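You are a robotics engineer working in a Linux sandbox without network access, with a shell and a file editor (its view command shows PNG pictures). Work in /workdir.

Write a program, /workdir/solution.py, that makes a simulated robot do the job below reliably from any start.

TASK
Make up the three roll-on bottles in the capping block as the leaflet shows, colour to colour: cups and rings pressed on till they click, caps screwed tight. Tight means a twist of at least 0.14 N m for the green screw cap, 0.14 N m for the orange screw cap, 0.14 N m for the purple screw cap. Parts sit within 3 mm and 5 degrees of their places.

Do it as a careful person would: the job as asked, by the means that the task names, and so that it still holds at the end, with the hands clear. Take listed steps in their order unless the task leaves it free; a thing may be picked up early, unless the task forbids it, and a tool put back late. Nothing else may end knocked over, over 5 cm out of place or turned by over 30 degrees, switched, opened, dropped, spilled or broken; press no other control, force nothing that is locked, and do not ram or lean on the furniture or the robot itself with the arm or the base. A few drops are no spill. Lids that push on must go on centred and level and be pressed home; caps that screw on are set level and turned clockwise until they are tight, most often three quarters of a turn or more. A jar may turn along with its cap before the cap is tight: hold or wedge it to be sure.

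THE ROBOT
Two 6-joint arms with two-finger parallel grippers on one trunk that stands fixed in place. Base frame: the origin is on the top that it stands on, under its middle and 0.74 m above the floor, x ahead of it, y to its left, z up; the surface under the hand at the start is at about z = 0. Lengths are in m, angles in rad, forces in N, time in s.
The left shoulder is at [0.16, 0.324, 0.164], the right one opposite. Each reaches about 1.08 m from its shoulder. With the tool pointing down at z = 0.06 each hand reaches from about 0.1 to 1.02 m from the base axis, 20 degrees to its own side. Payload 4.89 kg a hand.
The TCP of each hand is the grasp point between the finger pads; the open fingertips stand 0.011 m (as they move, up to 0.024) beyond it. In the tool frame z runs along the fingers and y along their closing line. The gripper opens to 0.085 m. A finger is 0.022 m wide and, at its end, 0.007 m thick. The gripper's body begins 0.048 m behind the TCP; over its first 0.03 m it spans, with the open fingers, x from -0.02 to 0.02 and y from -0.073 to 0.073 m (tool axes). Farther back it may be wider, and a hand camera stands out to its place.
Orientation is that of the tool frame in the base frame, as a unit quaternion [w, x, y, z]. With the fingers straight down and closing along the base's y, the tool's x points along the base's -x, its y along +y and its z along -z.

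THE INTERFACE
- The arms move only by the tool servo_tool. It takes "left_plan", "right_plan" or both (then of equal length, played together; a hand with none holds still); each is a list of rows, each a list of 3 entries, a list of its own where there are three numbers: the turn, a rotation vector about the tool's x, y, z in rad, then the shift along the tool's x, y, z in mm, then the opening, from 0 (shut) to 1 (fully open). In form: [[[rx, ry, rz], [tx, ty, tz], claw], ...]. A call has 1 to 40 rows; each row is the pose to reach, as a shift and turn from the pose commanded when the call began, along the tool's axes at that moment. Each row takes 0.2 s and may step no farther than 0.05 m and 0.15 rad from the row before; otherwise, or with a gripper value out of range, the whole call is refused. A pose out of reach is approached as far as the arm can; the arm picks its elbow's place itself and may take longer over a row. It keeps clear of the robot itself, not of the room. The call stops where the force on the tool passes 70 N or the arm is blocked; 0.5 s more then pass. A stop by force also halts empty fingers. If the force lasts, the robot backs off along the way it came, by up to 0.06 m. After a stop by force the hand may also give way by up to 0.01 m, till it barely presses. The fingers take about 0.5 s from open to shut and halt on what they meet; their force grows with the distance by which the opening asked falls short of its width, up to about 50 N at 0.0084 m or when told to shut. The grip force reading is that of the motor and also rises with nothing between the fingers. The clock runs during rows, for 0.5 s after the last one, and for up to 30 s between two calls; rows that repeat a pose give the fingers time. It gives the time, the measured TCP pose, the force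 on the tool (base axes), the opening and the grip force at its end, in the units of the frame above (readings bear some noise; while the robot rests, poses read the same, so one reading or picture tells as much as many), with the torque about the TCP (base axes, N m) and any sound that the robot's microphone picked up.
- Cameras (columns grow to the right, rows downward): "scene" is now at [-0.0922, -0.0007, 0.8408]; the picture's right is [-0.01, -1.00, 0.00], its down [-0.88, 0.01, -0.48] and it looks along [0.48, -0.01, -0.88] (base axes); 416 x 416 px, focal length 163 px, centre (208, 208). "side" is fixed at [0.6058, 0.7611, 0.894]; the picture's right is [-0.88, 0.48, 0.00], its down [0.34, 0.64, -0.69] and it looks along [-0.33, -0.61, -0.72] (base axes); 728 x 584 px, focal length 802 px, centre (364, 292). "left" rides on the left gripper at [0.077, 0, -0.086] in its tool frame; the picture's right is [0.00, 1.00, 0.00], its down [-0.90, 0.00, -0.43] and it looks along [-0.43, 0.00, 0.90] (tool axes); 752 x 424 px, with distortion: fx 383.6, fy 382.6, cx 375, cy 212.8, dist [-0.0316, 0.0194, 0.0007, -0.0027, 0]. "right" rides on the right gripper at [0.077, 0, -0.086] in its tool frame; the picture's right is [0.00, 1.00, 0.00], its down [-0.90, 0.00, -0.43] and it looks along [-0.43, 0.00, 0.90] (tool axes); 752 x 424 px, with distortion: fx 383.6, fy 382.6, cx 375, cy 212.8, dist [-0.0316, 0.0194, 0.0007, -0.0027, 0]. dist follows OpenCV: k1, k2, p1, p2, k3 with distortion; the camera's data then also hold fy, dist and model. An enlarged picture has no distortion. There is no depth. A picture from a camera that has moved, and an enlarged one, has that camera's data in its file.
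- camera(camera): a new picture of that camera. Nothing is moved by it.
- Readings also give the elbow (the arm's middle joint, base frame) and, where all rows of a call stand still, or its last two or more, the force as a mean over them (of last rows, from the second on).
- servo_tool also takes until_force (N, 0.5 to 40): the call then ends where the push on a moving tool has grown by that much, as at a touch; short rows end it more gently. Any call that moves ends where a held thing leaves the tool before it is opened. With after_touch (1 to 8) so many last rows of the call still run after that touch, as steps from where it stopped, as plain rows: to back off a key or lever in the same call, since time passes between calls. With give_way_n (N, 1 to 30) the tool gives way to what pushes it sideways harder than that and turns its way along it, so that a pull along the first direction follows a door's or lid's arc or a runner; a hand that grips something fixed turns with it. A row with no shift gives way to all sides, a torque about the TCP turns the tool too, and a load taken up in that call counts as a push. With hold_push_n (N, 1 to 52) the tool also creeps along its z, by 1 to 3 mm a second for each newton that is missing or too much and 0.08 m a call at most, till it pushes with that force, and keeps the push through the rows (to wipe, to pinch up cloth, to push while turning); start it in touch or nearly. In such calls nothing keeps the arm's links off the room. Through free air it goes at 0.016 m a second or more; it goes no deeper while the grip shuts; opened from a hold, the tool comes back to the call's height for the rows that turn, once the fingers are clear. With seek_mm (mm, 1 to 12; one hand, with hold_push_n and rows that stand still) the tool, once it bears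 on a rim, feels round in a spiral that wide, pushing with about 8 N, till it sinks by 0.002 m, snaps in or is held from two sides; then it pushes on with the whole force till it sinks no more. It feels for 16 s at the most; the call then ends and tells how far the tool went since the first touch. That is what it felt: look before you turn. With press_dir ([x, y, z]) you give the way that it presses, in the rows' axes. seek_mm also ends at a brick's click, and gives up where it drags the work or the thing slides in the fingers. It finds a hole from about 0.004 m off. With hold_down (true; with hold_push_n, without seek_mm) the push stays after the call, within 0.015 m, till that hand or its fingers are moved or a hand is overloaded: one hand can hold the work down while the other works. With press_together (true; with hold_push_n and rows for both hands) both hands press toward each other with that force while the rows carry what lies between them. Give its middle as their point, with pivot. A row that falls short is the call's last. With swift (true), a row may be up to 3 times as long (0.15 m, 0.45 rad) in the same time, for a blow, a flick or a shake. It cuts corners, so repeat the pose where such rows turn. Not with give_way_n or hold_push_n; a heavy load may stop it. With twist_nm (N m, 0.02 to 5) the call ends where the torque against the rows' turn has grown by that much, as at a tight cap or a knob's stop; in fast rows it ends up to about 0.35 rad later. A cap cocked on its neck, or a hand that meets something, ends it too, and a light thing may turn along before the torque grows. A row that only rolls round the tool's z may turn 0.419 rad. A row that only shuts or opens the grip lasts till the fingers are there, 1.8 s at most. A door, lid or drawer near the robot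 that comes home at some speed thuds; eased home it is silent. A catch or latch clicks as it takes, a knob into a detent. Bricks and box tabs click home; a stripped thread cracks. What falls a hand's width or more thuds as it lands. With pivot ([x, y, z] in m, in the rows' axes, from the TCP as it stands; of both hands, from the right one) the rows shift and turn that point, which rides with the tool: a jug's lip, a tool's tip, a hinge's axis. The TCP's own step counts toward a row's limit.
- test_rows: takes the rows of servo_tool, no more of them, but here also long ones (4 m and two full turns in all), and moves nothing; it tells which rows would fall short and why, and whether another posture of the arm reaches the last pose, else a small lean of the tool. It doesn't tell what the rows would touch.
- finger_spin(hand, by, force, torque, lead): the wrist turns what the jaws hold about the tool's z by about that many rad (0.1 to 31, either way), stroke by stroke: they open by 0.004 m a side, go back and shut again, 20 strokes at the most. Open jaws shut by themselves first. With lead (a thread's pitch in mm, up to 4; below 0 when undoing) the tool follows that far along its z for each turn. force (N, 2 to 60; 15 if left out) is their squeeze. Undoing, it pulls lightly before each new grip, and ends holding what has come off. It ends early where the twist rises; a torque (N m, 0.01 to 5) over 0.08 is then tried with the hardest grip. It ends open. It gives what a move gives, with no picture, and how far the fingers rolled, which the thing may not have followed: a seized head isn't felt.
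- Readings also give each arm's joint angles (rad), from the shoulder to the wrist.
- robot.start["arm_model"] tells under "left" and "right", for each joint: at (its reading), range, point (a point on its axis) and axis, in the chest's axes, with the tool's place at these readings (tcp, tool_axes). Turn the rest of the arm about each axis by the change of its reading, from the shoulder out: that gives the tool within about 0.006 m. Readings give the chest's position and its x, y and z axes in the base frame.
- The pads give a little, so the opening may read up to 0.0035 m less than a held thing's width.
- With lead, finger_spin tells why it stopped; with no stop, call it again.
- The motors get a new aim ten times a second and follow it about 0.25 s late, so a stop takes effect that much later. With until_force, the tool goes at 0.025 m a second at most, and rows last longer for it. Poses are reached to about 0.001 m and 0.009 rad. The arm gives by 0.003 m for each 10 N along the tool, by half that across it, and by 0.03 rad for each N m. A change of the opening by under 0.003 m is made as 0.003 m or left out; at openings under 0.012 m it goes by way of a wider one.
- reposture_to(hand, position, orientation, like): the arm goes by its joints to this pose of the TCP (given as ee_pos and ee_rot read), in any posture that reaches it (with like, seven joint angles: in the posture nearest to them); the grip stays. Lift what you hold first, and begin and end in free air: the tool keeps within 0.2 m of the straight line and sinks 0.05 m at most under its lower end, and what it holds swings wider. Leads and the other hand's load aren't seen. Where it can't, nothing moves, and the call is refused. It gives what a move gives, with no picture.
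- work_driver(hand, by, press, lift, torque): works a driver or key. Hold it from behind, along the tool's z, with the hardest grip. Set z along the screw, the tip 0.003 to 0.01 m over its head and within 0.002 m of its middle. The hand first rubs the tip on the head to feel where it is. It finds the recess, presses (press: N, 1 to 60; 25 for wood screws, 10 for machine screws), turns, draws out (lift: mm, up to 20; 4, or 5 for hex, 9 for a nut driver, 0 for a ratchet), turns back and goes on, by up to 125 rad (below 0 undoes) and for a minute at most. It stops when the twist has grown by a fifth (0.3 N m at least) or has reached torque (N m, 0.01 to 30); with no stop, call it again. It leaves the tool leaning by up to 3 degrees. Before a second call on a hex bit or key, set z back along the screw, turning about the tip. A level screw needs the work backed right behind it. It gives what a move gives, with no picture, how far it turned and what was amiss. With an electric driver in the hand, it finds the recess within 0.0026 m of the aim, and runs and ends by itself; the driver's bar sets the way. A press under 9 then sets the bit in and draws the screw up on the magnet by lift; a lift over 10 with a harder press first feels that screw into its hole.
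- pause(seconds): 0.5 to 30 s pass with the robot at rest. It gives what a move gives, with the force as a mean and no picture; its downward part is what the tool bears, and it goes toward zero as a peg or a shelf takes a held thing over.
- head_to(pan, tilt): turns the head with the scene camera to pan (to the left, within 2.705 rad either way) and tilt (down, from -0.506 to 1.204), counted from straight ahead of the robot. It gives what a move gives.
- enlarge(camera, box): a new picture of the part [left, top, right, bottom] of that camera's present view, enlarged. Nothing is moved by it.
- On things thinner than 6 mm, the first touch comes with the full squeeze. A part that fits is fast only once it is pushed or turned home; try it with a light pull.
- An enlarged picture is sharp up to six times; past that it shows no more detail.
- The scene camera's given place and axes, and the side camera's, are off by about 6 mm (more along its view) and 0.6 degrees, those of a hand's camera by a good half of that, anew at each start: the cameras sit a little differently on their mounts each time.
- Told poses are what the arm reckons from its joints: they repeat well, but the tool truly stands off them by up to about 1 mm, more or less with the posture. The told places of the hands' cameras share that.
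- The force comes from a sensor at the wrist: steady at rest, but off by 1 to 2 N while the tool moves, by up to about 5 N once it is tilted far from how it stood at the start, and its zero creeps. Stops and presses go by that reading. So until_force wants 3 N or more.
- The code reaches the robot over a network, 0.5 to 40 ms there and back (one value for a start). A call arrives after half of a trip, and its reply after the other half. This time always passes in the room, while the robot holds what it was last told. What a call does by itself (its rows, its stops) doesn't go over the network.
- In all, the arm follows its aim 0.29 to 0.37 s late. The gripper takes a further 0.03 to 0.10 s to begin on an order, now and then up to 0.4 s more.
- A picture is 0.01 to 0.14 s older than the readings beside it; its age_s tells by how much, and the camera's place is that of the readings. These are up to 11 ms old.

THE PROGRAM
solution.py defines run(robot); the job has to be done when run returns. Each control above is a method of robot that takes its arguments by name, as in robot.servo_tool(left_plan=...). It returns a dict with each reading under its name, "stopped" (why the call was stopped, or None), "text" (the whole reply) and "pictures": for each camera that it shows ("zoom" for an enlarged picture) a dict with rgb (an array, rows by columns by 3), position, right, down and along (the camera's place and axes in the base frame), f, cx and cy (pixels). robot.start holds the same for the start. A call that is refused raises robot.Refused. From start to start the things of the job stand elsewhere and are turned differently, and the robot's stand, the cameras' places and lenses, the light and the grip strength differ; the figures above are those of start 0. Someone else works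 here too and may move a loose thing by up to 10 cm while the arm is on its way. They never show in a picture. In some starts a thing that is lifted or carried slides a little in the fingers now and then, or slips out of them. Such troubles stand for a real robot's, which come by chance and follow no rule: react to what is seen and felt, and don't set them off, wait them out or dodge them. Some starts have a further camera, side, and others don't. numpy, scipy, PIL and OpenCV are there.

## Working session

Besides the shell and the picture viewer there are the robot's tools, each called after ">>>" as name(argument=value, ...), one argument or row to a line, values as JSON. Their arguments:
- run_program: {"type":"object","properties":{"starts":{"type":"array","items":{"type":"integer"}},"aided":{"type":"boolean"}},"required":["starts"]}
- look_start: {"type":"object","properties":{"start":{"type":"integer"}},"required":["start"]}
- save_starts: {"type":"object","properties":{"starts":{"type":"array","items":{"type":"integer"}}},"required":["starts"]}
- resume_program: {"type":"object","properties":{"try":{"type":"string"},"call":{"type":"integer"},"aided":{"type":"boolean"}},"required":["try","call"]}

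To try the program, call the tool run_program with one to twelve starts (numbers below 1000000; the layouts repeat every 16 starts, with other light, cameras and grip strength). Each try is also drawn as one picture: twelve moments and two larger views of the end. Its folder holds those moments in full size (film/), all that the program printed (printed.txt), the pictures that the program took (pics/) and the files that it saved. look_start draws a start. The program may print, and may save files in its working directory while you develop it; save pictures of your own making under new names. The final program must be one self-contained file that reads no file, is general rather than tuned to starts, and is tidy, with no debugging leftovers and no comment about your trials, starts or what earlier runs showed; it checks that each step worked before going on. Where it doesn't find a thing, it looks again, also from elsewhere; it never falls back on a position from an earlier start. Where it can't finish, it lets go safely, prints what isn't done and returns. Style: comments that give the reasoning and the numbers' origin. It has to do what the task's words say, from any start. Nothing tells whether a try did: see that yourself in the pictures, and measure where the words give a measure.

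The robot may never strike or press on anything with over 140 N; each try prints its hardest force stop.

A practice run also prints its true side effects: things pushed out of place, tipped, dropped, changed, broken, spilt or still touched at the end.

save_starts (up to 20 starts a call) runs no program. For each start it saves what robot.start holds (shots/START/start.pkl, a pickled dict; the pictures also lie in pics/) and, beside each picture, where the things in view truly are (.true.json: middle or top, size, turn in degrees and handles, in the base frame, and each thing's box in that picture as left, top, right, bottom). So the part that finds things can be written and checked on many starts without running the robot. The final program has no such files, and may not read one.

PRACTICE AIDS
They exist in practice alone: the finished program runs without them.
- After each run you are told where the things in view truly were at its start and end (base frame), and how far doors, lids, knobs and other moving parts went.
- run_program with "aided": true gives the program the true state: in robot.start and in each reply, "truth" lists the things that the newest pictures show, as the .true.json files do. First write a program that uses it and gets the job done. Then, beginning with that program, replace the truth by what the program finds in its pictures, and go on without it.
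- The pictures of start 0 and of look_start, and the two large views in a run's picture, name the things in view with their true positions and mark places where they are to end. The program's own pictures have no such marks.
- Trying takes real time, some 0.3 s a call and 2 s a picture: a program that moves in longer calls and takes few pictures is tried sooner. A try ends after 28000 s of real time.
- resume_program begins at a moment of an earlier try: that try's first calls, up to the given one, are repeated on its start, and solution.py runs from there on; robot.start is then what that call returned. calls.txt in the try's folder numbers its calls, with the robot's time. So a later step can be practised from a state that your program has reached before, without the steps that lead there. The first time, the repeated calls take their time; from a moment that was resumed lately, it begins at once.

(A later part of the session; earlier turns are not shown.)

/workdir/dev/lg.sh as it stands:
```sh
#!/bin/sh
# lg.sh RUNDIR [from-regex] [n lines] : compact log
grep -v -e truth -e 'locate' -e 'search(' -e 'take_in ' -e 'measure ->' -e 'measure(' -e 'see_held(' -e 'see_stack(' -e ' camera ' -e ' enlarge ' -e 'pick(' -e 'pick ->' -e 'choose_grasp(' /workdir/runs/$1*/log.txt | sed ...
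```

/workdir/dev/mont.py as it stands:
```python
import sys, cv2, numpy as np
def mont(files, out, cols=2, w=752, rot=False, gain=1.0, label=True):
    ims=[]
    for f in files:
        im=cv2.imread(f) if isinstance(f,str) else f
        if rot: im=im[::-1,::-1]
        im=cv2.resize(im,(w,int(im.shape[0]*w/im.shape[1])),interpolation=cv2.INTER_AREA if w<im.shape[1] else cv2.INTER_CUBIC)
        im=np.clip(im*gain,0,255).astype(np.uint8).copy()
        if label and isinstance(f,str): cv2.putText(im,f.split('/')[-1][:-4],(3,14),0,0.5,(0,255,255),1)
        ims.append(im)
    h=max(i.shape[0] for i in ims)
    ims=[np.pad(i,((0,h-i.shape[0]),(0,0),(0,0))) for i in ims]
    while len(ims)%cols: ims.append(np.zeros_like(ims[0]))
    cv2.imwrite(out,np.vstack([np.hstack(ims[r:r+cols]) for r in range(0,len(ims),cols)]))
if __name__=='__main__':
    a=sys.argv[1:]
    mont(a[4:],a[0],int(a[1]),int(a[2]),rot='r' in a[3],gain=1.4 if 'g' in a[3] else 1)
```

>>> run_program(
  starts=[1,4,5,6,7,8,9,10,11,12,13,14],
  aided=true,
)

```text
start 1: the program ran to its end; ended at 791 s after 396 calls; force stops 0; side effects: none; picture: runs/018_start1/film.png
truly, at the start (base frame, m): green roll-on bottle middle [0.391, 0.284, 0.048], turned -69.0 degrees; roller ball middle [0.206, 0.328, 0.022], turned -167.0 degrees; orange roll-on bottle middle [0.41, 0.201, 0.048], turned -88.0 degrees; roller ball middle [0.226, 0.245, 0.022], turned -167.0 degrees; purple roll-on bottle middle [0.372, 0.367, 0.048], turned -73.0 degrees; roller ball middle [0.245, 0.163, 0.022], turned -167.0 degrees; green ball cup middle [0.327, 0.182, 0.018], turned -77.0 degrees; green snap ring middle [0.302, -0.433, 0.014], turned -89.0 degrees; green screw cap middle [0.411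, -0.347, 0.03], turned -89.0 degrees; orange ball cup middle [0.289, 0.347, 0.018], turned -77.0 degrees; orange snap ring middle [0.3, -0.263, 0.014], turned -89.0 degrees; orange screw cap middle [0.412, -0.432, 0.03], turned -89.0 degrees; purple ball cup middle [0.308, 0.265, 0.018], turned -77.0 degrees; purple snap ring middle [0.301, -0.348, 0.014], turned -89.0 degrees; purple screw cap middle [0.41, -0.262, 0.03], turned -89.0 degrees; leaflet middle [0.605, 0.095, 0.133], turned -93.0 degrees
truly, at the end (base frame, m): green roll-on bottle middle [0.345, 0.027, 0.054], turned -90.0 degrees; roller ball middle [0.345, 0.027, 0.105], turned -122.0 degrees; orange roll-on bottle middle [0.345, -0.05, 0.054], turned -90.0 degrees; roller ball middle [0.345, -0.05, 0.105], turned -155.0 degrees; purple roll-on bottle middle [0.345, -0.128, 0.054], turned -90.0 degrees; roller ball middle [0.345, -0.128, 0.105], turned -171.0 degrees; green ball cup middle [0.345, 0.027, 0.095], turned -78.0 degrees; green snap ring middle [0.345, 0.027, 0.105], turned -167.0 degrees; green screw cap middle [0.345, 0.027, 0.102], turned -149.0 degrees; orange ball cup middle [0.345, -0.05, 0.095], turned -78.0 degrees; orange snap ring middle [0.345, -0.05, 0.105], turned -90.0 degrees; orange screw cap middle [0.345, -0.05, 0.102], turned -164.0 degrees; purple ball cup middle [0.345, -0.128, 0.095], turned -77.0 degrees; purple snap ring middle [0.345, -0.128, 0.105], turned -146.0 degrees; purple screw cap middle [0.345, -0.128, 0.102], turned -87.0 degrees; capping block middle [0.345, -0.05, 0.018], turned -90.0 degrees

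start 4: the program ran to its end; ended at 774 s after 382 calls; force stops 0; side effects: none; picture: runs/018_start4/film.png
truly, at the start (base frame, m): green roll-on bottle middle [0.415, 0.274, 0.048], turned -87.0 degrees; roller ball middle [0.254, 0.375, 0.022], turned 175.0 degrees; orange roll-on bottle middle [0.407, 0.19, 0.048], turned -106.0 degrees; roller ball middle [0.246, 0.29, 0.022], turned 175.0 degrees; purple roll-on bottle middle [0.423, 0.359, 0.048], turned -91.0 degrees; roller ball middle [0.238, 0.206, 0.022], turned 175.0 degrees; green ball cup middle [0.323, 0.198, 0.018], turned -95.0 degrees; green snap ring middle [0.281, -0.372, 0.014], turned -86.0 degrees; green screw cap middle [0.384, -0.279, 0.03], turned -86.0 degrees; orange ball cup middle [0.339, 0.367, 0.018], turned -95.0 degrees; orange snap ring middle [0.268, -0.203, 0.014], turned -86.0 degrees; orange screw cap middle [0.39, -0.364, 0.03], turned -86.0 degrees; purple ball cup middle [0.331, 0.282, 0.018], turned -95.0 degrees; purple snap ring middle [0.274, -0.287, 0.014], turned -86.0 degrees; purple screw cap middle [0.377, -0.194, 0.03], turned -86.0 degrees; leaflet middle [0.604, 0.022, 0.133], turned -85.0 degrees
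truly, at the end (base frame, m): green roll-on bottle middle [0.345, 0.079, 0.054], turned -90.0 degrees; roller ball middle [0.345, 0.079, 0.105], turned 171.0 degrees; orange roll-on bottle middle [0.345, 0.0, 0.054], turned -90.0 degrees; roller ball middle [0.345, 0.0, 0.105], turned -175.0 degrees; purple roll-on bottle middle [0.345, -0.078, 0.054], turned -90.0 degrees; roller ball middle [0.345, -0.078, 0.105], turned -165.0 degrees; green ball cup middle [0.345, 0.079, 0.095], turned -95.0 degrees; green snap ring middle [0.345, 0.079, 0.105], turned -160.0 degrees; green screw cap middle [0.345, 0.079, 0.102], turned -145.0 degrees; orange ball cup middle [0.345, 0.0, 0.095], turned -96.0 degrees; orange snap ring middle [0.345, 0.0, 0.105], turned -102.0 degrees; orange screw cap middle [0.345, 0.0, 0.102], turned -160.0 degrees; purple ball cup middle [0.345, -0.078, 0.095], turned -95.0 degrees; purple snap ring middle [0.345, -0.078, 0.105], turned -145.0 degrees; purple screw cap middle [0.345, -0.078, 0.102], turned -84.0 degrees; capping block middle [0.345, 0.0, 0.018], turned -90.0 degrees

start 5: the program ran to its end; ended at 752 s after 375 calls; force stops 0; side effects: none; picture: runs/018_start5/film.png
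truly, at the start (base frame, m): green roll-on bottle middle [0.428, 0.266, 0.048], turned -80.0 degrees; roller ball middle [0.256, 0.346, 0.022], turned -178.0 degrees; orange roll-on bottle middle [0.43, 0.181, 0.048], turned -99.0 degrees; roller ball middle [0.258, 0.261, 0.022], turned -178.0 degrees; purple roll-on bottle middle [0.426, 0.351, 0.048], turned -84.0 degrees; roller ball middle [0.261, 0.176, 0.022], turned -178.0 degrees; green ball cup middle [0.346, 0.178, 0.018], turned -88.0 degrees; green snap ring middle [0.37, -0.415, 0.014], turned -91.0 degrees; green screw cap middle [0.482, -0.332, 0.03], turned -91.0 degrees; orange ball cup middle [0.341, 0.348, 0.018], turned -88.0 degrees; orange snap ring middle [0.374, -0.245, 0.014], turned -91.0 degrees; orange screw cap middle [0.48, -0.417, 0.03], turned -91.0 degrees; purple ball cup middle [0.343, 0.263, 0.018], turned -88.0 degrees; purple snap ring middle [0.372, -0.33, 0.014], turned -91.0 degrees; purple screw cap middle [0.484, -0.247, 0.03], turned -91.0 degrees; leaflet middle [0.597, 0.075, 0.133], turned -89.0 degrees
truly, at the end (base frame, m): green roll-on bottle middle [0.345, 0.028, 0.054], turned -90.0 degrees; roller ball middle [0.345, 0.028, 0.105], turned -141.0 degrees; orange roll-on bottle middle [0.345, -0.05, 0.054], turned -90.0 degrees; roller ball middle [0.345, -0.05, 0.105], turned -179.0 degrees; purple roll-on bottle middle [0.345, -0.128, 0.054], turned -90.0 degrees; roller ball middle [0.345, -0.128, 0.105], turned -160.0 degrees; green ball cup middle [0.345, 0.028, 0.095], turned -89.0 degrees; green snap ring middle [0.345, 0.028, 0.105], turned -168.0 degrees; green screw cap middle [0.345, 0.028, 0.102], turned -162.0 degrees; orange ball cup middle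 [0.345, -0.05, 0.095], turned -90.0 degrees; orange snap ring middle [0.345, -0.05, 0.105], turned -92.0 degrees; orange screw cap middle [0.345, -0.05, 0.102], turned -164.0 degrees; purple ball cup middle [0.345, -0.128, 0.095], turned -89.0 degrees; purple snap ring middle [0.345, -0.128, 0.105], turned -151.0 degrees; purple screw cap middle [0.345, -0.128, 0.102], turned -85.0 degrees; capping block middle [0.345, -0.05, 0.018], turned -90.0 degrees

start 6: the program ran to its end; ended at 29 s after 20 calls; force stops 0; side effects: none; picture: runs/018_start6/film.png
truly, at the start (base frame, m): green roll-on bottle middle [0.414, 0.251, 0.048], turned -87.0 degrees; roller ball middle [0.252, 0.35, 0.022], turned 175.0 degrees; orange roll-on bottle middle [0.408, 0.166, 0.048], turned -106.0 degrees; roller ball middle [0.245, 0.265, 0.022], turned 175.0 degrees; purple roll-on bottle middle [0.421, 0.336, 0.048], turned -91.0 degrees; roller ball middle [0.238, 0.18, 0.022], turned 175.0 degrees; green ball cup middle [0.323, 0.173, 0.018], turned -95.0 degrees; green snap ring middle [0.303, -0.418, 0.014], turned -94.0 degrees; green screw cap middle [0.419, -0.34, 0.03], turned -94.0 degrees; orange ball cup middle [0.337, 0.343, 0.018], turned -95.0 degrees; orange snap ring middle [0.315, -0.248, 0.014], turned -94.0 degrees; orange screw cap middle [0.413, -0.425, 0.03], turned -94.0 degrees; purple ball cup middle [0.33, 0.258, 0.018], turned -95.0 degrees; purple snap ring middle [0.309, -0.333, 0.014], turned -94.0 degrees; purple screw cap middle [0.424, -0.255, 0.03], turned -94.0 degrees; capping block middle [0.345, -0.05, 0.018], turned -90.0 degrees
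truly, at the end (base frame, m): green roll-on bottle middle [0.414, 0.251, 0.048], turned -87.0 degrees; roller ball middle [0.252, 0.35, 0.022], turned 175.0 degrees; orange roll-on bottle middle [0.408, 0.166, 0.048], turned -106.0 degrees; roller ball middle [0.245, 0.265, 0.022], turned 175.0 degrees; purple roll-on bottle middle [0.421, 0.336, 0.048], turned -91.0 degrees; roller ball middle [0.238, 0.18, 0.022], turned 175.0 degrees; green ball cup middle [0.323, 0.173, 0.018], turned -95.0 degrees; green snap ring middle [0.303, -0.418, 0.014], turned -94.0 degrees; green screw cap middle [0.419, -0.34, 0.03], turned -94.0 degrees; orange ball cup middle [0.337, 0.343, 0.018], turned -95.0 degrees; orange snap ring middle [0.315, -0.248, 0.014], turned -94.0 degrees; orange screw cap middle [0.413, -0.425, 0.03], turned -94.0 degrees; purple ball cup middle [0.33, 0.258, 0.018], turned -95.0 degrees; purple snap ring middle [0.309, -0.333, 0.014], turned -94.0 degrees; purple screw cap middle [0.424, -0.255, 0.03], turned -94.0 degrees; parts board middle [0.33, 0.258, 0.007], turned -95.0 degrees
Not done: the block isn't to be seen

start 7: the program ran to its end; ended at 764 s after 384 calls; force stops 0; side effects: none; picture: runs/018_start7/film.png
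truly, at the start (base frame, m): green roll-on bottle middle [0.449, 0.291, 0.048], turned -81.0 degrees; roller ball middle [0.277, 0.373, 0.022], turned -179.0 degrees; orange roll-on bottle middle [0.45, 0.206, 0.048], turned -100.0 degrees; roller ball middle [0.279, 0.288, 0.022], turned -179.0 degrees; purple roll-on bottle middle [0.447, 0.376, 0.048], turned -85.0 degrees; roller ball middle [0.28, 0.203, 0.022], turned -179.0 degrees; green ball cup middle [0.365, 0.204, 0.018], turned -89.0 degrees; green snap ring middle [0.328, -0.431, 0.014], turned -85.0 degrees; green screw cap middle [0.43, -0.337, 0.03], turned -85.0 degrees; orange ball cup middle [0.362, 0.374, 0.018], turned -89.0 degrees; orange snap ring middle [0.313, -0.262, 0.014], turned -85.0 degrees; orange screw cap middle [0.437, -0.422, 0.03], turned -85.0 degrees; purple ball cup middle [0.364, 0.289, 0.018], turned -89.0 degrees; purple snap ring middle [0.32, -0.347, 0.014], turned -85.0 degrees; purple screw cap middle [0.422, -0.252, 0.03], turned -85.0 degrees; leaflet middle [0.61, 0.025, 0.133], turned -90.0 degrees
truly, at the end (base frame, m): green roll-on bottle middle [0.431, 0.345, 0.031], turned 142.0 degrees; roller ball middle [0.277, 0.373, 0.022], turned -179.0 degrees; orange roll-on bottle middle [0.345, -0.05, 0.054], turned -90.0 degrees; roller ball middle [0.345, -0.05, 0.105], turned 165.0 degrees; purple roll-on bottle middle [0.345, -0.127, 0.054], turned -90.0 degrees; roller ball middle [0.345, -0.127, 0.105], turned -179.0 degrees; green ball cup middle [0.365, 0.204, 0.018], turned -89.0 degrees; green snap ring middle [0.328, -0.431, 0.014], turned -85.0 degrees; green screw cap middle [0.43, -0.337, 0.03], turned -85.0 degrees; orange ball cup middle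 [0.345, -0.05, 0.095], turned -89.0 degrees; orange snap ring middle [0.345, -0.05, 0.105], turned -93.0 degrees; orange screw cap middle [0.345, -0.05, 0.102], turned -176.0 degrees; purple ball cup middle [0.345, -0.127, 0.095], turned -89.0 degrees; purple snap ring middle [0.345, -0.127, 0.105], turned -145.0 degrees; purple screw cap middle [0.345, -0.127, 0.102], turned -78.0 degrees; capping block middle [0.345, -0.05, 0.018], turned -90.0 degrees
green bottle: the left hand was stopped on its way
green bottle: it has been moved
green bottle: it isn't to be seen
green bottle: it isn't to be seen
green bottle: it isn't to be seen

start 8: the program ran to its end; ended at 779 s after 395 calls; force stops 0; side effects: none; picture: runs/018_start8/film.png
truly, at the start (base frame, m): green roll-on bottle middle [0.392, 0.257, 0.048], turned -73.0 degrees; orange roll-on bottle middle [0.405, 0.173, 0.048], turned -92.0 degrees; roller ball middle [0.224, 0.229, 0.022], turned -171.0 degrees; purple roll-on bottle middle [0.378, 0.341, 0.048], turned -77.0 degrees; roller ball middle [0.238, 0.146, 0.022], turned -171.0 degrees; green ball cup middle [0.322, 0.159, 0.018], turned -81.0 degrees; green snap ring middle [0.283, -0.42, 0.014], turned -91.0 degrees; green screw cap middle [0.394, -0.336, 0.03], turned -91.0 degrees; orange ball cup middle [0.294, 0.327, 0.018], turned -81.0 degrees; orange snap ring middle [0.285, -0.25, 0.014], turned -91.0 degrees; orange screw cap middle [0.393, -0.421, 0.03], turned -91.0 degrees; purple ball cup middle [0.308, 0.243, 0.018], turned -81.0 degrees; purple snap ring middle [0.284, -0.335, 0.014], turned -91.0 degrees; purple screw cap middle [0.395, -0.251, 0.03], turned -91.0 degrees; leaflet middle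 [0.59, 0.125, 0.133], turned -94.0 degrees; capping block middle [0.345, -0.05, 0.018], turned -90.0 degrees
truly, at the end (base frame, m): green roll-on bottle middle [0.345, 0.028, 0.054], turned -90.0 degrees; roller ball middle [0.345, 0.028, 0.105], turned -138.0 degrees; orange roll-on bottle middle [0.345, -0.05, 0.054], turned -90.0 degrees; roller ball middle [0.345, -0.05, 0.105], turned -159.0 degrees; purple roll-on bottle middle [0.345, -0.128, 0.054], turned -90.0 degrees; roller ball middle [0.345, -0.128, 0.105], turned -163.0 degrees; green ball cup middle [0.345, 0.028, 0.095], turned -80.0 degrees; green snap ring middle [0.345, 0.028, 0.105], turned -166.0 degrees; green screw cap middle [0.345, 0.028, 0.102], turned -150.0 degrees; orange ball cup middle [0.345, -0.05, 0.095], turned -79.0 degrees; orange snap ring middle [0.345, -0.05, 0.105], turned -91.0 degrees; orange screw cap middle [0.345, -0.05, 0.102], turned -164.0 degrees; purple ball cup middle [0.345, -0.128, 0.095], turned -81.0 degrees; purple snap ring middle [0.345, -0.128, 0.105], turned -149.0 degrees; purple screw cap middle [0.345, -0.128, 0.102], turned -86.0 degrees; capping block middle [0.345, -0.05, 0.018], turned -90.0 degrees
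orange cup: it isn't where it was

start 9: the program ran to its end; ended at 282 s after 108 calls; force stops 0; side effects: rollon bottle0 is still touched; picture: runs/018_start9/film.png
truly, at the start (base frame, m): green roll-on bottle middle [0.391, 0.295, 0.048], turned -68.0 degrees; roller ball middle [0.206, 0.336, 0.022], turned -166.0 degrees; orange roll-on bottle middle [0.413, 0.213, 0.048], turned -87.0 degrees; roller ball middle [0.227, 0.253, 0.022], turned -166.0 degrees; purple roll-on bottle middle [0.37, 0.378, 0.048], turned -72.0 degrees; roller ball middle [0.248, 0.171, 0.022], turned -166.0 degrees; green ball cup middle [0.33, 0.192, 0.018], turned -76.0 degrees; green snap ring middle [0.302, -0.428, 0.014], turned -94.0 degrees; green screw cap middle [0.418, -0.35, 0.03], turned -94.0 degrees; orange ball cup middle [0.288, 0.357, 0.018], turned -76.0 degrees; orange snap ring middle [0.314, -0.258, 0.014], turned -94.0 degrees; orange screw cap middle [0.412, -0.435, 0.03], turned -94.0 degrees; purple ball cup middle [0.309, 0.274, 0.018], turned -76.0 degrees; purple snap ring middle [0.308, -0.343, 0.014], turned -94.0 degrees; purple screw cap middle [0.423, -0.265, 0.03], turned -94.0 degrees; leaflet middle [0.608, 0.034, 0.133], turned -88.0 degrees
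truly, at the end (base frame, m): green roll-on bottle middle [0.338, 0.029, 0.277], turned -89.0 degrees; roller ball middle [0.206, 0.336, 0.022], turned -166.0 degrees; orange roll-on bottle middle [0.345, -0.05, 0.054], turned -90.0 degrees; roller ball middle [0.227, 0.253, 0.022], turned -166.0 degrees; purple roll-on bottle middle [0.345, -0.129, 0.054], turned -91.0 degrees; roller ball middle [0.248, 0.171, 0.022], turned -166.0 degrees; green ball cup middle [0.33, 0.192, 0.018], turned -76.0 degrees; green snap ring middle [0.302, -0.428, 0.014], turned -94.0 degrees; green screw cap middle [0.418, -0.35, 0.03], turned -94.0 degrees; orange ball cup middle [0.288, 0.357, 0.018], turned -76.0 degrees; orange snap ring middle [0.314, -0.258, 0.014], turned -94.0 degrees; orange screw cap middle [0.412, -0.435, 0.03], turned -94.0 degrees; purple ball cup middle [0.309, 0.274, 0.018], turned -76.0 degrees; purple snap ring middle [0.308, -0.343, 0.014], turned -94.0 degrees; purple screw cap middle [0.423, -0.265, 0.03], turned -94.0 degrees; capping block middle [0.345, -0.05, 0.018], turned -90.0 degrees
green bottle: it doesn't go in
green bottle: it doesn't go in
green bottle: it doesn't go in
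green bottle: it doesn't go in
green bottle: it doesn't go in
Not done: still held

start 10: the program ran to its end; ended at 762 s after 383 calls; force stops 0; side effects: none; picture: runs/018_start10/film.png
truly, at the start (base frame, m): green roll-on bottle middle [0.442, 0.172, 0.048], turned -85.0 degrees; roller ball middle [0.277, 0.266, 0.022], turned 177.0 degrees; orange roll-on bottle middle [0.438, 0.087, 0.048], turned -104.0 degrees; roller ball middle [0.273, 0.181, 0.022], turned 177.0 degrees; purple roll-on bottle middle [0.447, 0.257, 0.048], turned -89.0 degrees; roller ball middle [0.268, 0.096, 0.022], turned 177.0 degrees; green ball cup middle [0.353, 0.092, 0.018], turned -93.0 degrees; green snap ring middle [0.28, -0.468, 0.014], turned -87.0 degrees; green screw cap middle [0.385, -0.377, 0.03], turned -87.0 degrees; orange ball cup middle [0.362, 0.261, 0.018], turned -93.0 degrees; orange snap ring middle [0.27, -0.299, 0.014], turned -87.0 degrees; orange screw cap middle [0.39, -0.462, 0.03], turned -87.0 degrees; purple ball cup middle [0.357, 0.176, 0.018], turned -93.0 degrees; purple snap ring middle [0.275, -0.383, 0.014], turned -87.0 degrees; purple screw cap middle [0.38, -0.293, 0.03], turned -87.0 degrees; leaflet middle [0.609, 0.004, 0.133], turned -88.0 degrees
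truly, at the end (base frame, m): green roll-on bottle middle [0.345, -0.023, 0.054], turned -90.0 degrees; roller ball middle [0.345, -0.023, 0.105], turned 177.0 degrees; orange roll-on bottle middle [0.345, -0.099, 0.054], turned -90.0 degrees; roller ball middle [0.345, -0.099, 0.105], turned -175.0 degrees; purple roll-on bottle middle [0.345, -0.179, 0.054], turned -90.0 degrees; roller ball middle [0.345, -0.179, 0.105], turned -168.0 degrees; green ball cup middle [0.345, -0.023, 0.095], turned -93.0 degrees; green snap ring middle [0.345, -0.023, 0.105], turned -163.0 degrees; green screw cap middle [0.345, -0.023, 0.102], turned -142.0 degrees; orange snap ring middle [0.345, -0.099, 0.105], turned -87.0 degrees; orange screw cap middle [0.345, -0.099, 0.102], turned -161.0 degrees; purple ball cup middle [0.345, -0.179, 0.095], turned -95.0 degrees; purple snap ring middle [0.345, -0.179, 0.105], turned -133.0 degrees; purple screw cap middle [0.345, -0.179, 0.102], turned -87.0 degrees; capping block middle [0.345, -0.1, 0.018], turned -90.0 degrees; parts board middle [0.357, 0.177, 0.007], turned -93.0 degrees

start 11: the program ran to its end; ended at 770 s after 391 calls; force stops 0; side effects: none; picture: runs/018_start11/film.png
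truly, at the start (base frame, m): green roll-on bottle middle [0.423, 0.285, 0.048], turned -73.0 degrees; roller ball middle [0.241, 0.342, 0.022], turned -171.0 degrees; orange roll-on bottle middle [0.436, 0.201, 0.048], turned -92.0 degrees; roller ball middle [0.255, 0.258, 0.022], turned -171.0 degrees; purple roll-on bottle middle [0.409, 0.369, 0.048], turned -77.0 degrees; roller ball middle [0.268, 0.174, 0.022], turned -171.0 degrees; green ball cup middle [0.352, 0.188, 0.018], turned -81.0 degrees; green snap ring middle [0.291, -0.41, 0.014], turned -91.0 degrees; green screw cap middle [0.402, -0.326, 0.03], turned -91.0 degrees; orange ball cup middle [0.325, 0.356, 0.018], turned -81.0 degrees; orange snap ring middle [0.293, -0.24, 0.014], turned -91.0 degrees; orange screw cap middle [0.401, -0.411, 0.03], turned -91.0 degrees; purple ball cup middle [0.339, 0.272, 0.018], turned -81.0 degrees; purple snap ring middle [0.292, -0.325, 0.014], turned -91.0 degrees; purple screw cap middle [0.403, -0.241, 0.03], turned -91.0 degrees; leaflet middle [0.608, 0.02, 0.133], turned -88.0 degrees
truly, at the end (base frame, m): green roll-on bottle middle [0.345, 0.027, 0.054], turned -90.0 degrees; roller ball middle [0.345, 0.027, 0.105], turned -125.0 degrees; orange roll-on bottle middle [0.345, -0.051, 0.054], turned -90.0 degrees; roller ball middle [0.345, -0.051, 0.105], turned -162.0 degrees; purple roll-on bottle middle [0.345, -0.129, 0.054], turned -90.0 degrees; roller ball middle [0.345, -0.129, 0.105], turned -167.0 degrees; green ball cup middle [0.345, 0.027, 0.095], turned -81.0 degrees; green screw cap middle [0.345, 0.027, 0.102], turned -159.0 degrees; orange ball cup middle [0.345, -0.051, 0.095], turned -81.0 degrees; orange snap ring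 middle [0.345, -0.051, 0.105], turned -91.0 degrees; orange screw cap middle [0.345, -0.051, 0.102], turned -178.0 degrees; purple ball cup middle [0.345, -0.129, 0.095], turned -80.0 degrees; purple snap ring middle [0.345, -0.129, 0.105], turned -150.0 degrees; purple screw cap middle [0.345, -0.129, 0.102], turned -83.0 degrees; capping block middle [0.345, -0.05, 0.018], turned -90.0 degrees; parts board middle [0.339, 0.272, 0.007], turned -81.0 degrees

start 12: the program ran to its end; ended at 840 s after 422 calls; force stops 0; side effects: none; picture: runs/018_start12/film.png
truly, at the start (base frame, m): green roll-on bottle middle [0.422, 0.271, 0.048], turned -85.0 degrees; roller ball middle [0.257, 0.364, 0.022], turned 177.0 degrees; orange roll-on bottle middle [0.418, 0.186, 0.048], turned -104.0 degrees; roller ball middle [0.253, 0.28, 0.022], turned 177.0 degrees; purple roll-on bottle middle [0.427, 0.356, 0.048], turned -89.0 degrees; roller ball middle [0.248, 0.195, 0.022], turned 177.0 degrees; green ball cup middle [0.333, 0.19, 0.018], turned -93.0 degrees; green snap ring middle [0.36, -0.437, 0.014], turned -86.0 degrees; green screw cap middle [0.463, -0.344, 0.03], turned -86.0 degrees; orange ball cup middle [0.342, 0.36, 0.018], turned -93.0 degrees; orange snap ring middle [0.347, -0.267, 0.014], turned -86.0 degrees; orange screw cap middle [0.469, -0.428, 0.03], turned -86.0 degrees; purple ball cup middle [0.338, 0.275, 0.018], turned -93.0 degrees; purple snap ring middle [0.353, -0.352, 0.014], turned -86.0 degrees; purple screw cap middle [0.457, -0.259, 0.03], turned -86.0 degrees; leaflet middle [0.608, 0.032, 0.133], turned -91.0 degrees
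truly, at the end (base frame, m): green roll-on bottle middle [0.345, 0.029, 0.054], turned -91.0 degrees; roller ball middle [0.257, 0.364, 0.022], turned 177.0 degrees; orange roll-on bottle middle [0.345, -0.05, 0.054], turned -90.0 degrees; roller ball middle [0.345, 0.029, 0.105], turned -179.0 degrees; purple roll-on bottle middle [0.427, 0.356, 0.048], turned -89.0 degrees; roller ball middle [0.345, -0.05, 0.105], turned 179.0 degrees; green ball cup middle [0.345, 0.029, 0.095], turned -93.0 degrees; green snap ring middle [0.345, 0.029, 0.105], turned -162.0 degrees; green screw cap middle [0.345, 0.029, 0.102], turned -155.0 degrees; orange ball cup middle [0.345, -0.05, 0.095], turned -93.0 degrees; orange snap ring middle [0.345, -0.05, 0.105], turned -85.0 degrees; orange screw cap middle [0.345, -0.05, 0.102], turned -173.0 degrees; purple ball cup middle [0.338, 0.275, 0.018], turned -93.0 degrees; purple snap ring middle [0.353, -0.352, 0.014], turned -86.0 degrees; purple screw cap middle [0.457, -0.259, 0.03], turned -86.0 degrees; capping block middle [0.345, -0.05, 0.018], turned -90.0 degrees
purple bottle: it isn't to be seen
purple bottle: it isn't to be seen
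purple bottle: it isn't to be seen
purple bottle: it isn't to be seen
purple bottle: it isn't to be seen

start 13: the program ran to its end; ended at 771 s after 378 calls; force stops 0; side effects: none; picture: runs/018_start13/film.png
truly, at the start (base frame, m): green roll-on bottle middle [0.439, 0.244, 0.048], turned -89.0 degrees; roller ball middle [0.28, 0.348, 0.022], turned 173.0 degrees; orange roll-on bottle middle [0.429, 0.16, 0.048], turned -108.0 degrees; roller ball middle [0.27, 0.264, 0.022], turned 173.0 degrees; purple roll-on bottle middle [0.449, 0.329, 0.048], turned -93.0 degrees; roller ball middle [0.26, 0.179, 0.022], turned 173.0 degrees; green ball cup middle [0.345, 0.169, 0.018], turned -97.0 degrees; green snap ring middle [0.336, -0.437, 0.014], turned -86.0 degrees; green screw cap middle [0.44, -0.344, 0.03], turned -86.0 degrees; orange ball cup middle [0.364, 0.338, 0.018], turned -97.0 degrees; orange snap ring middle [0.324, -0.267, 0.014], turned -86.0 degrees; orange screw cap middle [0.446, -0.429, 0.03], turned -86.0 degrees; purple ball cup middle [0.354, 0.254, 0.018], turned -97.0 degrees; purple snap ring middle [0.33, -0.352, 0.014], turned -86.0 degrees; purple screw cap middle [0.433, -0.259, 0.03], turned -86.0 degrees; leaflet middle [0.61, 0.025, 0.133], turned -90.0 degrees
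truly, at the end (base frame, m): green roll-on bottle middle [0.345, 0.027, 0.054], turned -90.0 degrees; roller ball middle [0.345, 0.027, 0.105], turned -179.0 degrees; orange roll-on bottle middle [0.345, -0.051, 0.054], turned -90.0 degrees; roller ball middle [0.345, -0.051, 0.105], turned 141.0 degrees; purple roll-on bottle middle [0.345, -0.129, 0.054], turned -90.0 degrees; roller ball middle [0.345, -0.129, 0.105], turned -174.0 degrees; green ball cup middle [0.345, 0.027, 0.095], turned -97.0 degrees; green snap ring middle [0.345, 0.027, 0.105], turned -161.0 degrees; green screw cap middle [0.345, 0.027, 0.102], turned -160.0 degrees; orange ball cup middle [0.345, -0.051, 0.095], turned -97.0 degrees; orange snap ring middle [0.345, -0.051, 0.105], turned -85.0 degrees; orange screw cap middle [0.345, -0.051, 0.102], turned -166.0 degrees; purple ball cup middle [0.345, -0.129, 0.095], turned -98.0 degrees; purple snap ring middle [0.345, -0.129, 0.105], turned -145.0 degrees; purple screw cap middle [0.345, -0.129, 0.102], turned -86.0 degrees; capping block middle [0.345, -0.05, 0.018], turned -90.0 degrees

start 14: the program ran to its end; ended at 748 s after 373 calls; force stops 0; side effects: none; picture: runs/018_start14/film.png
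truly, at the start (base frame, m): green roll-on bottle middle [0.437, 0.249, 0.048], turned -76.0 degrees; roller ball middle [0.259, 0.318, 0.022], turned -174.0 degrees; orange roll-on bottle middle [0.445, 0.165, 0.048], turned -95.0 degrees; roller ball middle [0.267, 0.233, 0.022], turned -174.0 degrees; purple roll-on bottle middle [0.428, 0.334, 0.048], turned -80.0 degrees; roller ball middle [0.276, 0.148, 0.022], turned -174.0 degrees; green ball cup middle [0.36, 0.157, 0.018], turned -84.0 degrees; green snap ring middle [0.345, -0.426, 0.014], turned -90.0 degrees; green screw cap middle [0.455, -0.342, 0.03], turned -90.0 degrees; orange ball cup middle [0.344, 0.326, 0.018], turned -84.0 degrees; orange snap ring middle [0.346, -0.256, 0.014], turned -90.0 degrees; orange screw cap middle [0.455, -0.427, 0.03], turned -90.0 degrees; purple ball cup middle [0.352, 0.241, 0.018], turned -84.0 degrees; purple snap ring middle [0.345, -0.341, 0.014], turned -90.0 degrees; purple screw cap middle [0.456, -0.257, 0.03], turned -90.0 degrees; leaflet middle [0.608, 0.068, 0.133], turned -91.0 degrees
truly, at the end (base frame, m): green roll-on bottle middle [0.345, 0.028, 0.054], turned -91.0 degrees; roller ball middle [0.345, 0.028, 0.105], turned -159.0 degrees; orange roll-on bottle middle [0.345, -0.05, 0.054], turned -90.0 degrees; roller ball middle [0.345, -0.05, 0.105], turned -149.0 degrees; purple roll-on bottle middle [0.345, -0.128, 0.054], turned -90.0 degrees; roller ball middle [0.345, -0.128, 0.105], turned 176.0 degrees; green ball cup middle [0.345, 0.028, 0.095], turned -85.0 degrees; green snap ring middle [0.345, 0.028, 0.105], turned -167.0 degrees; green screw cap middle [0.345, 0.028, 0.102], turned -151.0 degrees; orange ball cup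 middle [0.345, -0.05, 0.095], turned -85.0 degrees; orange snap ring middle [0.345, -0.05, 0.105], turned -90.0 degrees; orange screw cap middle [0.345, -0.05, 0.102], turned -163.0 degrees; purple ball cup middle [0.345, -0.128, 0.095], turned -85.0 degrees; purple snap ring middle [0.345, -0.128, 0.105], turned -150.0 degrees; purple screw cap middle [0.345, -0.128, 0.102], turned -86.0 degrees; capping block middle [0.345, -0.05, 0.018], turned -90.0 degrees
```

```bash
cd /workdir && mkdir -p keep && cat dev/p1_vision.py dev/p2_arm.py dev/p3_job.py > keep/v018.py
python dev/summ.py 18 9 | cut -c1-600; python dev/summ.py 18 7 | sed -n 4p; W=200 dev/lg.sh 018_start7 'fit_part.bottle, green' 24; grep -h truth runs/018_start7/log.txt | grep 'green roll' | sed -n 1,12p | cut -c1-140
```

```text
== 018_start9
bottle pur h20/0 m.74 m.67 H.54[0.1,0.6,-0.7] S.00 uf5@83. S.69
bottle ora h3/5 m.81 m.73 H.51[0.4,-0.4,-1.4] S.96 uf5@83.8 S.72
bottle gre h23/0 m.67 m.57 H.50[3.5,-0.3,-0.3] S.93 uf5@104.2 SEEK@101.2 | PRINT green bottle: it doesn't go in
bottle gre H.39[-2.1,-1.3,-0.1] S.90 uf5@102.6 SEEK@101.1 | PRINT green bottle: it doesn't go in
bottle gre H.45[-2.8,-0.6,0.2] S.89 uf5@101.2 SEEK@99.7 | PRINT green bottle: it doesn't go in
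bottle gre H.40[-4.9,-1.,1.] S.87 uf5@99.7 SEEK@98.7 | PRINT green bottle: it doesn't go in
bottle gre H.40[-4.4,0.1,0.1] S.87 uf5@98.6 SEEK@97.3 | PRINT green bottle: it doesn't go in | PRINT Not done: still held | END 427.57755279541016
bottle gre h8/0 m.69 m.64 SLIP@153.9 | PRINT green bottle: the left hand was stopped on its way
fit_part(bottle, green)
choose_grasp -> R(h=8,lean=0) [0.4s]
#71 l t=138/198 n=15 [449.7 291.9 134.9] h=8 l=-0 F=[-0.3, -0.8, 0.4] Tz=0.02 op=61.1 g=0.0 
find view73 ['bottle'] -> fit([449.1 291.5 8.3] h=9.1  agree=0.69) moved [-0.6 -0.3 1.7] [0.5s]
#74 l t=140/202 n=3 [449. 291.8 121.6] h=9 l=-0 F=[-0.4, -0.4, 0.5] Tz=0.03 op=61.1 g=0.1 
#75 l t=143/204 n=12 [449.4 291.9 75.8] h=9 l=-0 F=[-0.5, -0.3, 0.6] Tz=0.04 op=61.1 g=0.1 uf6 
find view76 ['bottle'] -> fit([449.4 291.6 8.1] h=9.2  agree=0.64) moved [ 0.2 0.1 -0.1] [0.3s]
#77 l t=145/207 n=3 [449.4 292. 76.2] h=9 l=-0 F=[-0.9, -0.5, 0.7] Tz=0.02 op=44.9 g=17.7 
#78 l t=146/209 n=5 [449.5 291.8 96.2] h=9 l=-0 F=[-0.2, 0.0, -1.4] Tz=0.02 op=44.9 g=18.1 
set_in(left, green)
#79 l t=148/211 n=14 [424.2 227.2 153.9] h=7 l=-0 F=[-0.2, -0.8, 0.5] Tz=0.01 op=41.9 g=0.1 {'stopped': 'stopped in row 5 (left hand): the held thing left the tool; the commanded pose is now the measu
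PRINT green bottle: the left hand was stopped on its way
regroup()
#80 r t=150/213 n=0 [ 346.4 -329.4 289.2] h=0 l=15 F=[-0.3, -0.1, 0.4] Tz=0.01 op=85.1 g=0.1 {'seconds': 1.5} 
#82 l t=151/214 n=3 [424.3 227.3 153.8] h=7 l=0 F=[-0.3, -0.2, 0.3] Tz=0.01 op=52.1 g=0.0 
#83 l t=153/215 n=4 [424.3 227.2 204. ] h=7 l=0 F=[0.1, -0.2, 0.0] Tz=0.02 op=52.1 g=0.1 
fit_part(bottle, green)
#85 l t=156/219 n=9 [346.4 230.2 290.2] h=0 l=15 F=[0.8, -0.4, -1.4] Tz=0.02 op=52.1 g=0.0 
#87 r t=159/222 n=5 [ 346.4 -329.3 289.2] h=0 l=15 F=[-0.2, -0.2, 0.7] Tz=0.0 op=85.1 g=0.0 
#89 l t=161/225 n=7 [426.6 229.9 289.5] h=0 l=15 F=[-0.5, -0.2, -0.7] Tz=0.03 op=52.1 g=0.1 
#91 r t=164/228 n=7 [ 426.7 -329.2 290. ] h=0 l=15 F=[-1.1, -0.8, 0.4] Tz=-0.02 op=85.1 g=0.2 
#93 l t=167/231 n=9 [276. 190.9 290.3] h=0 l=15 F=[-0.2, 0.5, -2.0] Tz=0.04 op=52.1 g=0.2 
#95 r t=170/234 n=9 [ 276.6 -289.7 289.9] h=0 l=15 F=[0.1, -0.8, 0.7] Tz=-0.04 op=85.1 g=0.0 
#97 r t=172/236 n=7 [ 346.4 -329.9 289.7] h=0 l=15 F=[-0.6, -0.2, 0.5] Tz=-0.02 op=85.1 g=0.0 
      #39    truth green roll-on bottle [0.449, 0.291, 0.048] yaw -81.0 tilt 0 z [0.008, 0.088]
      #42    truth green roll-on bottle [0.449, 0.291, 0.048] yaw -81.0 tilt 0 z [0.008, 0.088]
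    #52    truth green roll-on bottle [0.449, 0.291, 0.048] yaw -81.0 tilt 0 z [0.008, 0.088]
      #56    truth green roll-on bottle [0.449, 0.291, 0.048] yaw -81.0 tilt 0 z [0.008, 0.088]
      #59    truth green roll-on bottle [0.449, 0.291, 0.048] yaw -81.0 tilt 0 z [0.008, 0.088]
    #69    truth green roll-on bottle [0.449, 0.291, 0.048] yaw -81.0 tilt 0 z [0.008, 0.088]
      #73    truth green roll-on bottle [0.449, 0.291, 0.048] yaw -81.0 tilt 0 z [0.008, 0.088]
      #76    truth green roll-on bottle [0.449, 0.291, 0.048] yaw -81.0 tilt 0 z [0.008, 0.088]
  #81    truth green roll-on bottle [0.431, 0.345, 0.031] yaw 51.0 tilt 90 z [0.008, 0.054]
  #84    truth green roll-on bottle [0.431, 0.345, 0.031] yaw 51.0 tilt 90 z [0.008, 0.054]
        #86    truth green roll-on bottle [0.431, 0.345, 0.031] yaw 51.0 tilt 90 z [0.008, 0.054]
        #88    truth green roll-on bottle [0.431, 0.345, 0.031] yaw 51.0 tilt 90 z [0.008, 0.054]
```

```bash
cd /workdir && grep -E "NEW|camera" runs/018_start12/log.txt | sed -n 11,24p | cut -c1-100; W=200 dev/lg.sh 018_start9 'fit_part.bottle, green' 20; python dev/mont.py view/a.png 2 752 n runs/018_start6/v002.png runs/018_start12/v023.png
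```

```text
      #23 camera left
    #25 camera left
    #27 camera left
    #29 camera left
    #31 camera left
    #33 camera left
    NEW <green cup [333.7 189.2   4.1] h=-0.0 lean=[-0. -0.] s=0.42>
    NEW <green bottle [422.6 270.4   7.1] h=4.2 lean=[-0. -0.] s=0.41>
    NEW <orange bottle [418.2 185.4   7.2] h=-14.2 lean=[-0.  0.] s=0.53>
    NEW <orange cup [342.8 360.8   3.6] h=0.0 lean=[-0.  0.] s=0.41>
    NEW <purple cup [338.4 275.    3.7] h=0.0 lean=[-0. -0.] s=0.46>
    NEW <purple cap [435.5 354.4  -4. ] h=-0.0 lean=[0. 0.] s=0.40>
    NEW <white ball [247.8 193.9   8.4] h=-0.0 lean=[0. 0.] s=1.00>
    NEW <white ball [252.5 279.4  10.2] h=0.0 lean=[-0. -0.] s=1.00>
fit_part(bottle, green)
choose_grasp -> R(h=23,lean=0) [0.4s]
#69 l t=138/209 n=14 [390.3 295.4 135.3] h=23 l=-0 F=[0.2, 0.5, -1.0] Tz=0.01 op=61.3 g=0.1 
find view71 ['bottle'] -> fit([390.1 294.8 8. ] h=22.6  agree=0.67) moved [-0.6 -0.7 1. ] [0.4s]
#72 l t=140/212 n=3 [389.4 294.6 121.3] h=22 l=-0 F=[0.5, -0.2, 0.3] Tz=0.0 op=61.3 g=0.2 
#73 l t=143/214 n=12 [389.6 294.5 76.5] h=22 l=-0 F=[-0.3, -0.2, 0.4] Tz=0.0 op=61.3 g=0.1 uf6 
find view74 ['bottle'] -> fit([390.3 295.2 7.6] h=22.6  agree=0.57) moved [ 0.2 0.4 -0.4] [0.7s]
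#75 l t=145/219 n=3 [389.6 294.5 76.8] h=22 l=-0 F=[-0.7, 0.1, 2.6] Tz=0.0 op=44.8 g=17.5 
#76 l t=147/221 n=5 [389.9 295.5 96.4] h=22 l=-0 F=[0.2, -0.7, -1.3] Tz=-0.02 op=44.8 g=17.2 
set_in(left, green)
#77 l t=150/225 n=13 [343.8 28.4 154.8] h=0 l=0 F=[0.6, -0.3, -0.8] Tz=-0.01 op=44.8 g=16.5 
find view78 ['bottle'] -> fit([347.6 28.1 85.4] h=0.1 lean=[ 0. -2.4] agree=0.50) moved [ 3.5 -0.3 -0.3] [0.6s]
find view78 ['block'] -> fit([344.3 -49.8 0.3] h=0.1  agree=0.93) moved [-0.1 -0.3 0.1] [0.3s]
#79 l t=153/230 n=5 [343.8 28.5 120.6] h=0 l=3 F=[-1.1, 0.5, -0.6] Tz=0.01 op=44.8 g=17.5 
#80 l t=156/233 n=23 [343.7 28.8 104.2] h=0 l=3 F=[0.0, -0.4, 0.1] Tz=0.02 op=44.8 g=17.4 uf5 {row 11 (left hand): touch
#81 l t=173/261 n=2 [344.4 30.6 101.2] h=1 l=3 F=[-0.3, -0.7, 6.9] Tz=0.02 op=44.8 g=17.3 {'hold_push_n': 8, 'seek_mm': 3} {'the left tool went since the first touch': [-0.0002, 0.0019, -0.0027]}
PRINT green bottle: it doesn't go in
regroup()
#82 l t=174/263 n=4 [343.3 31.8 147.7] h=0 l=3 F=[-0.2, -0.6, -0.9] Tz=-0.03 op=44.8 g=17.3 
fit_part(bottle, green)
```

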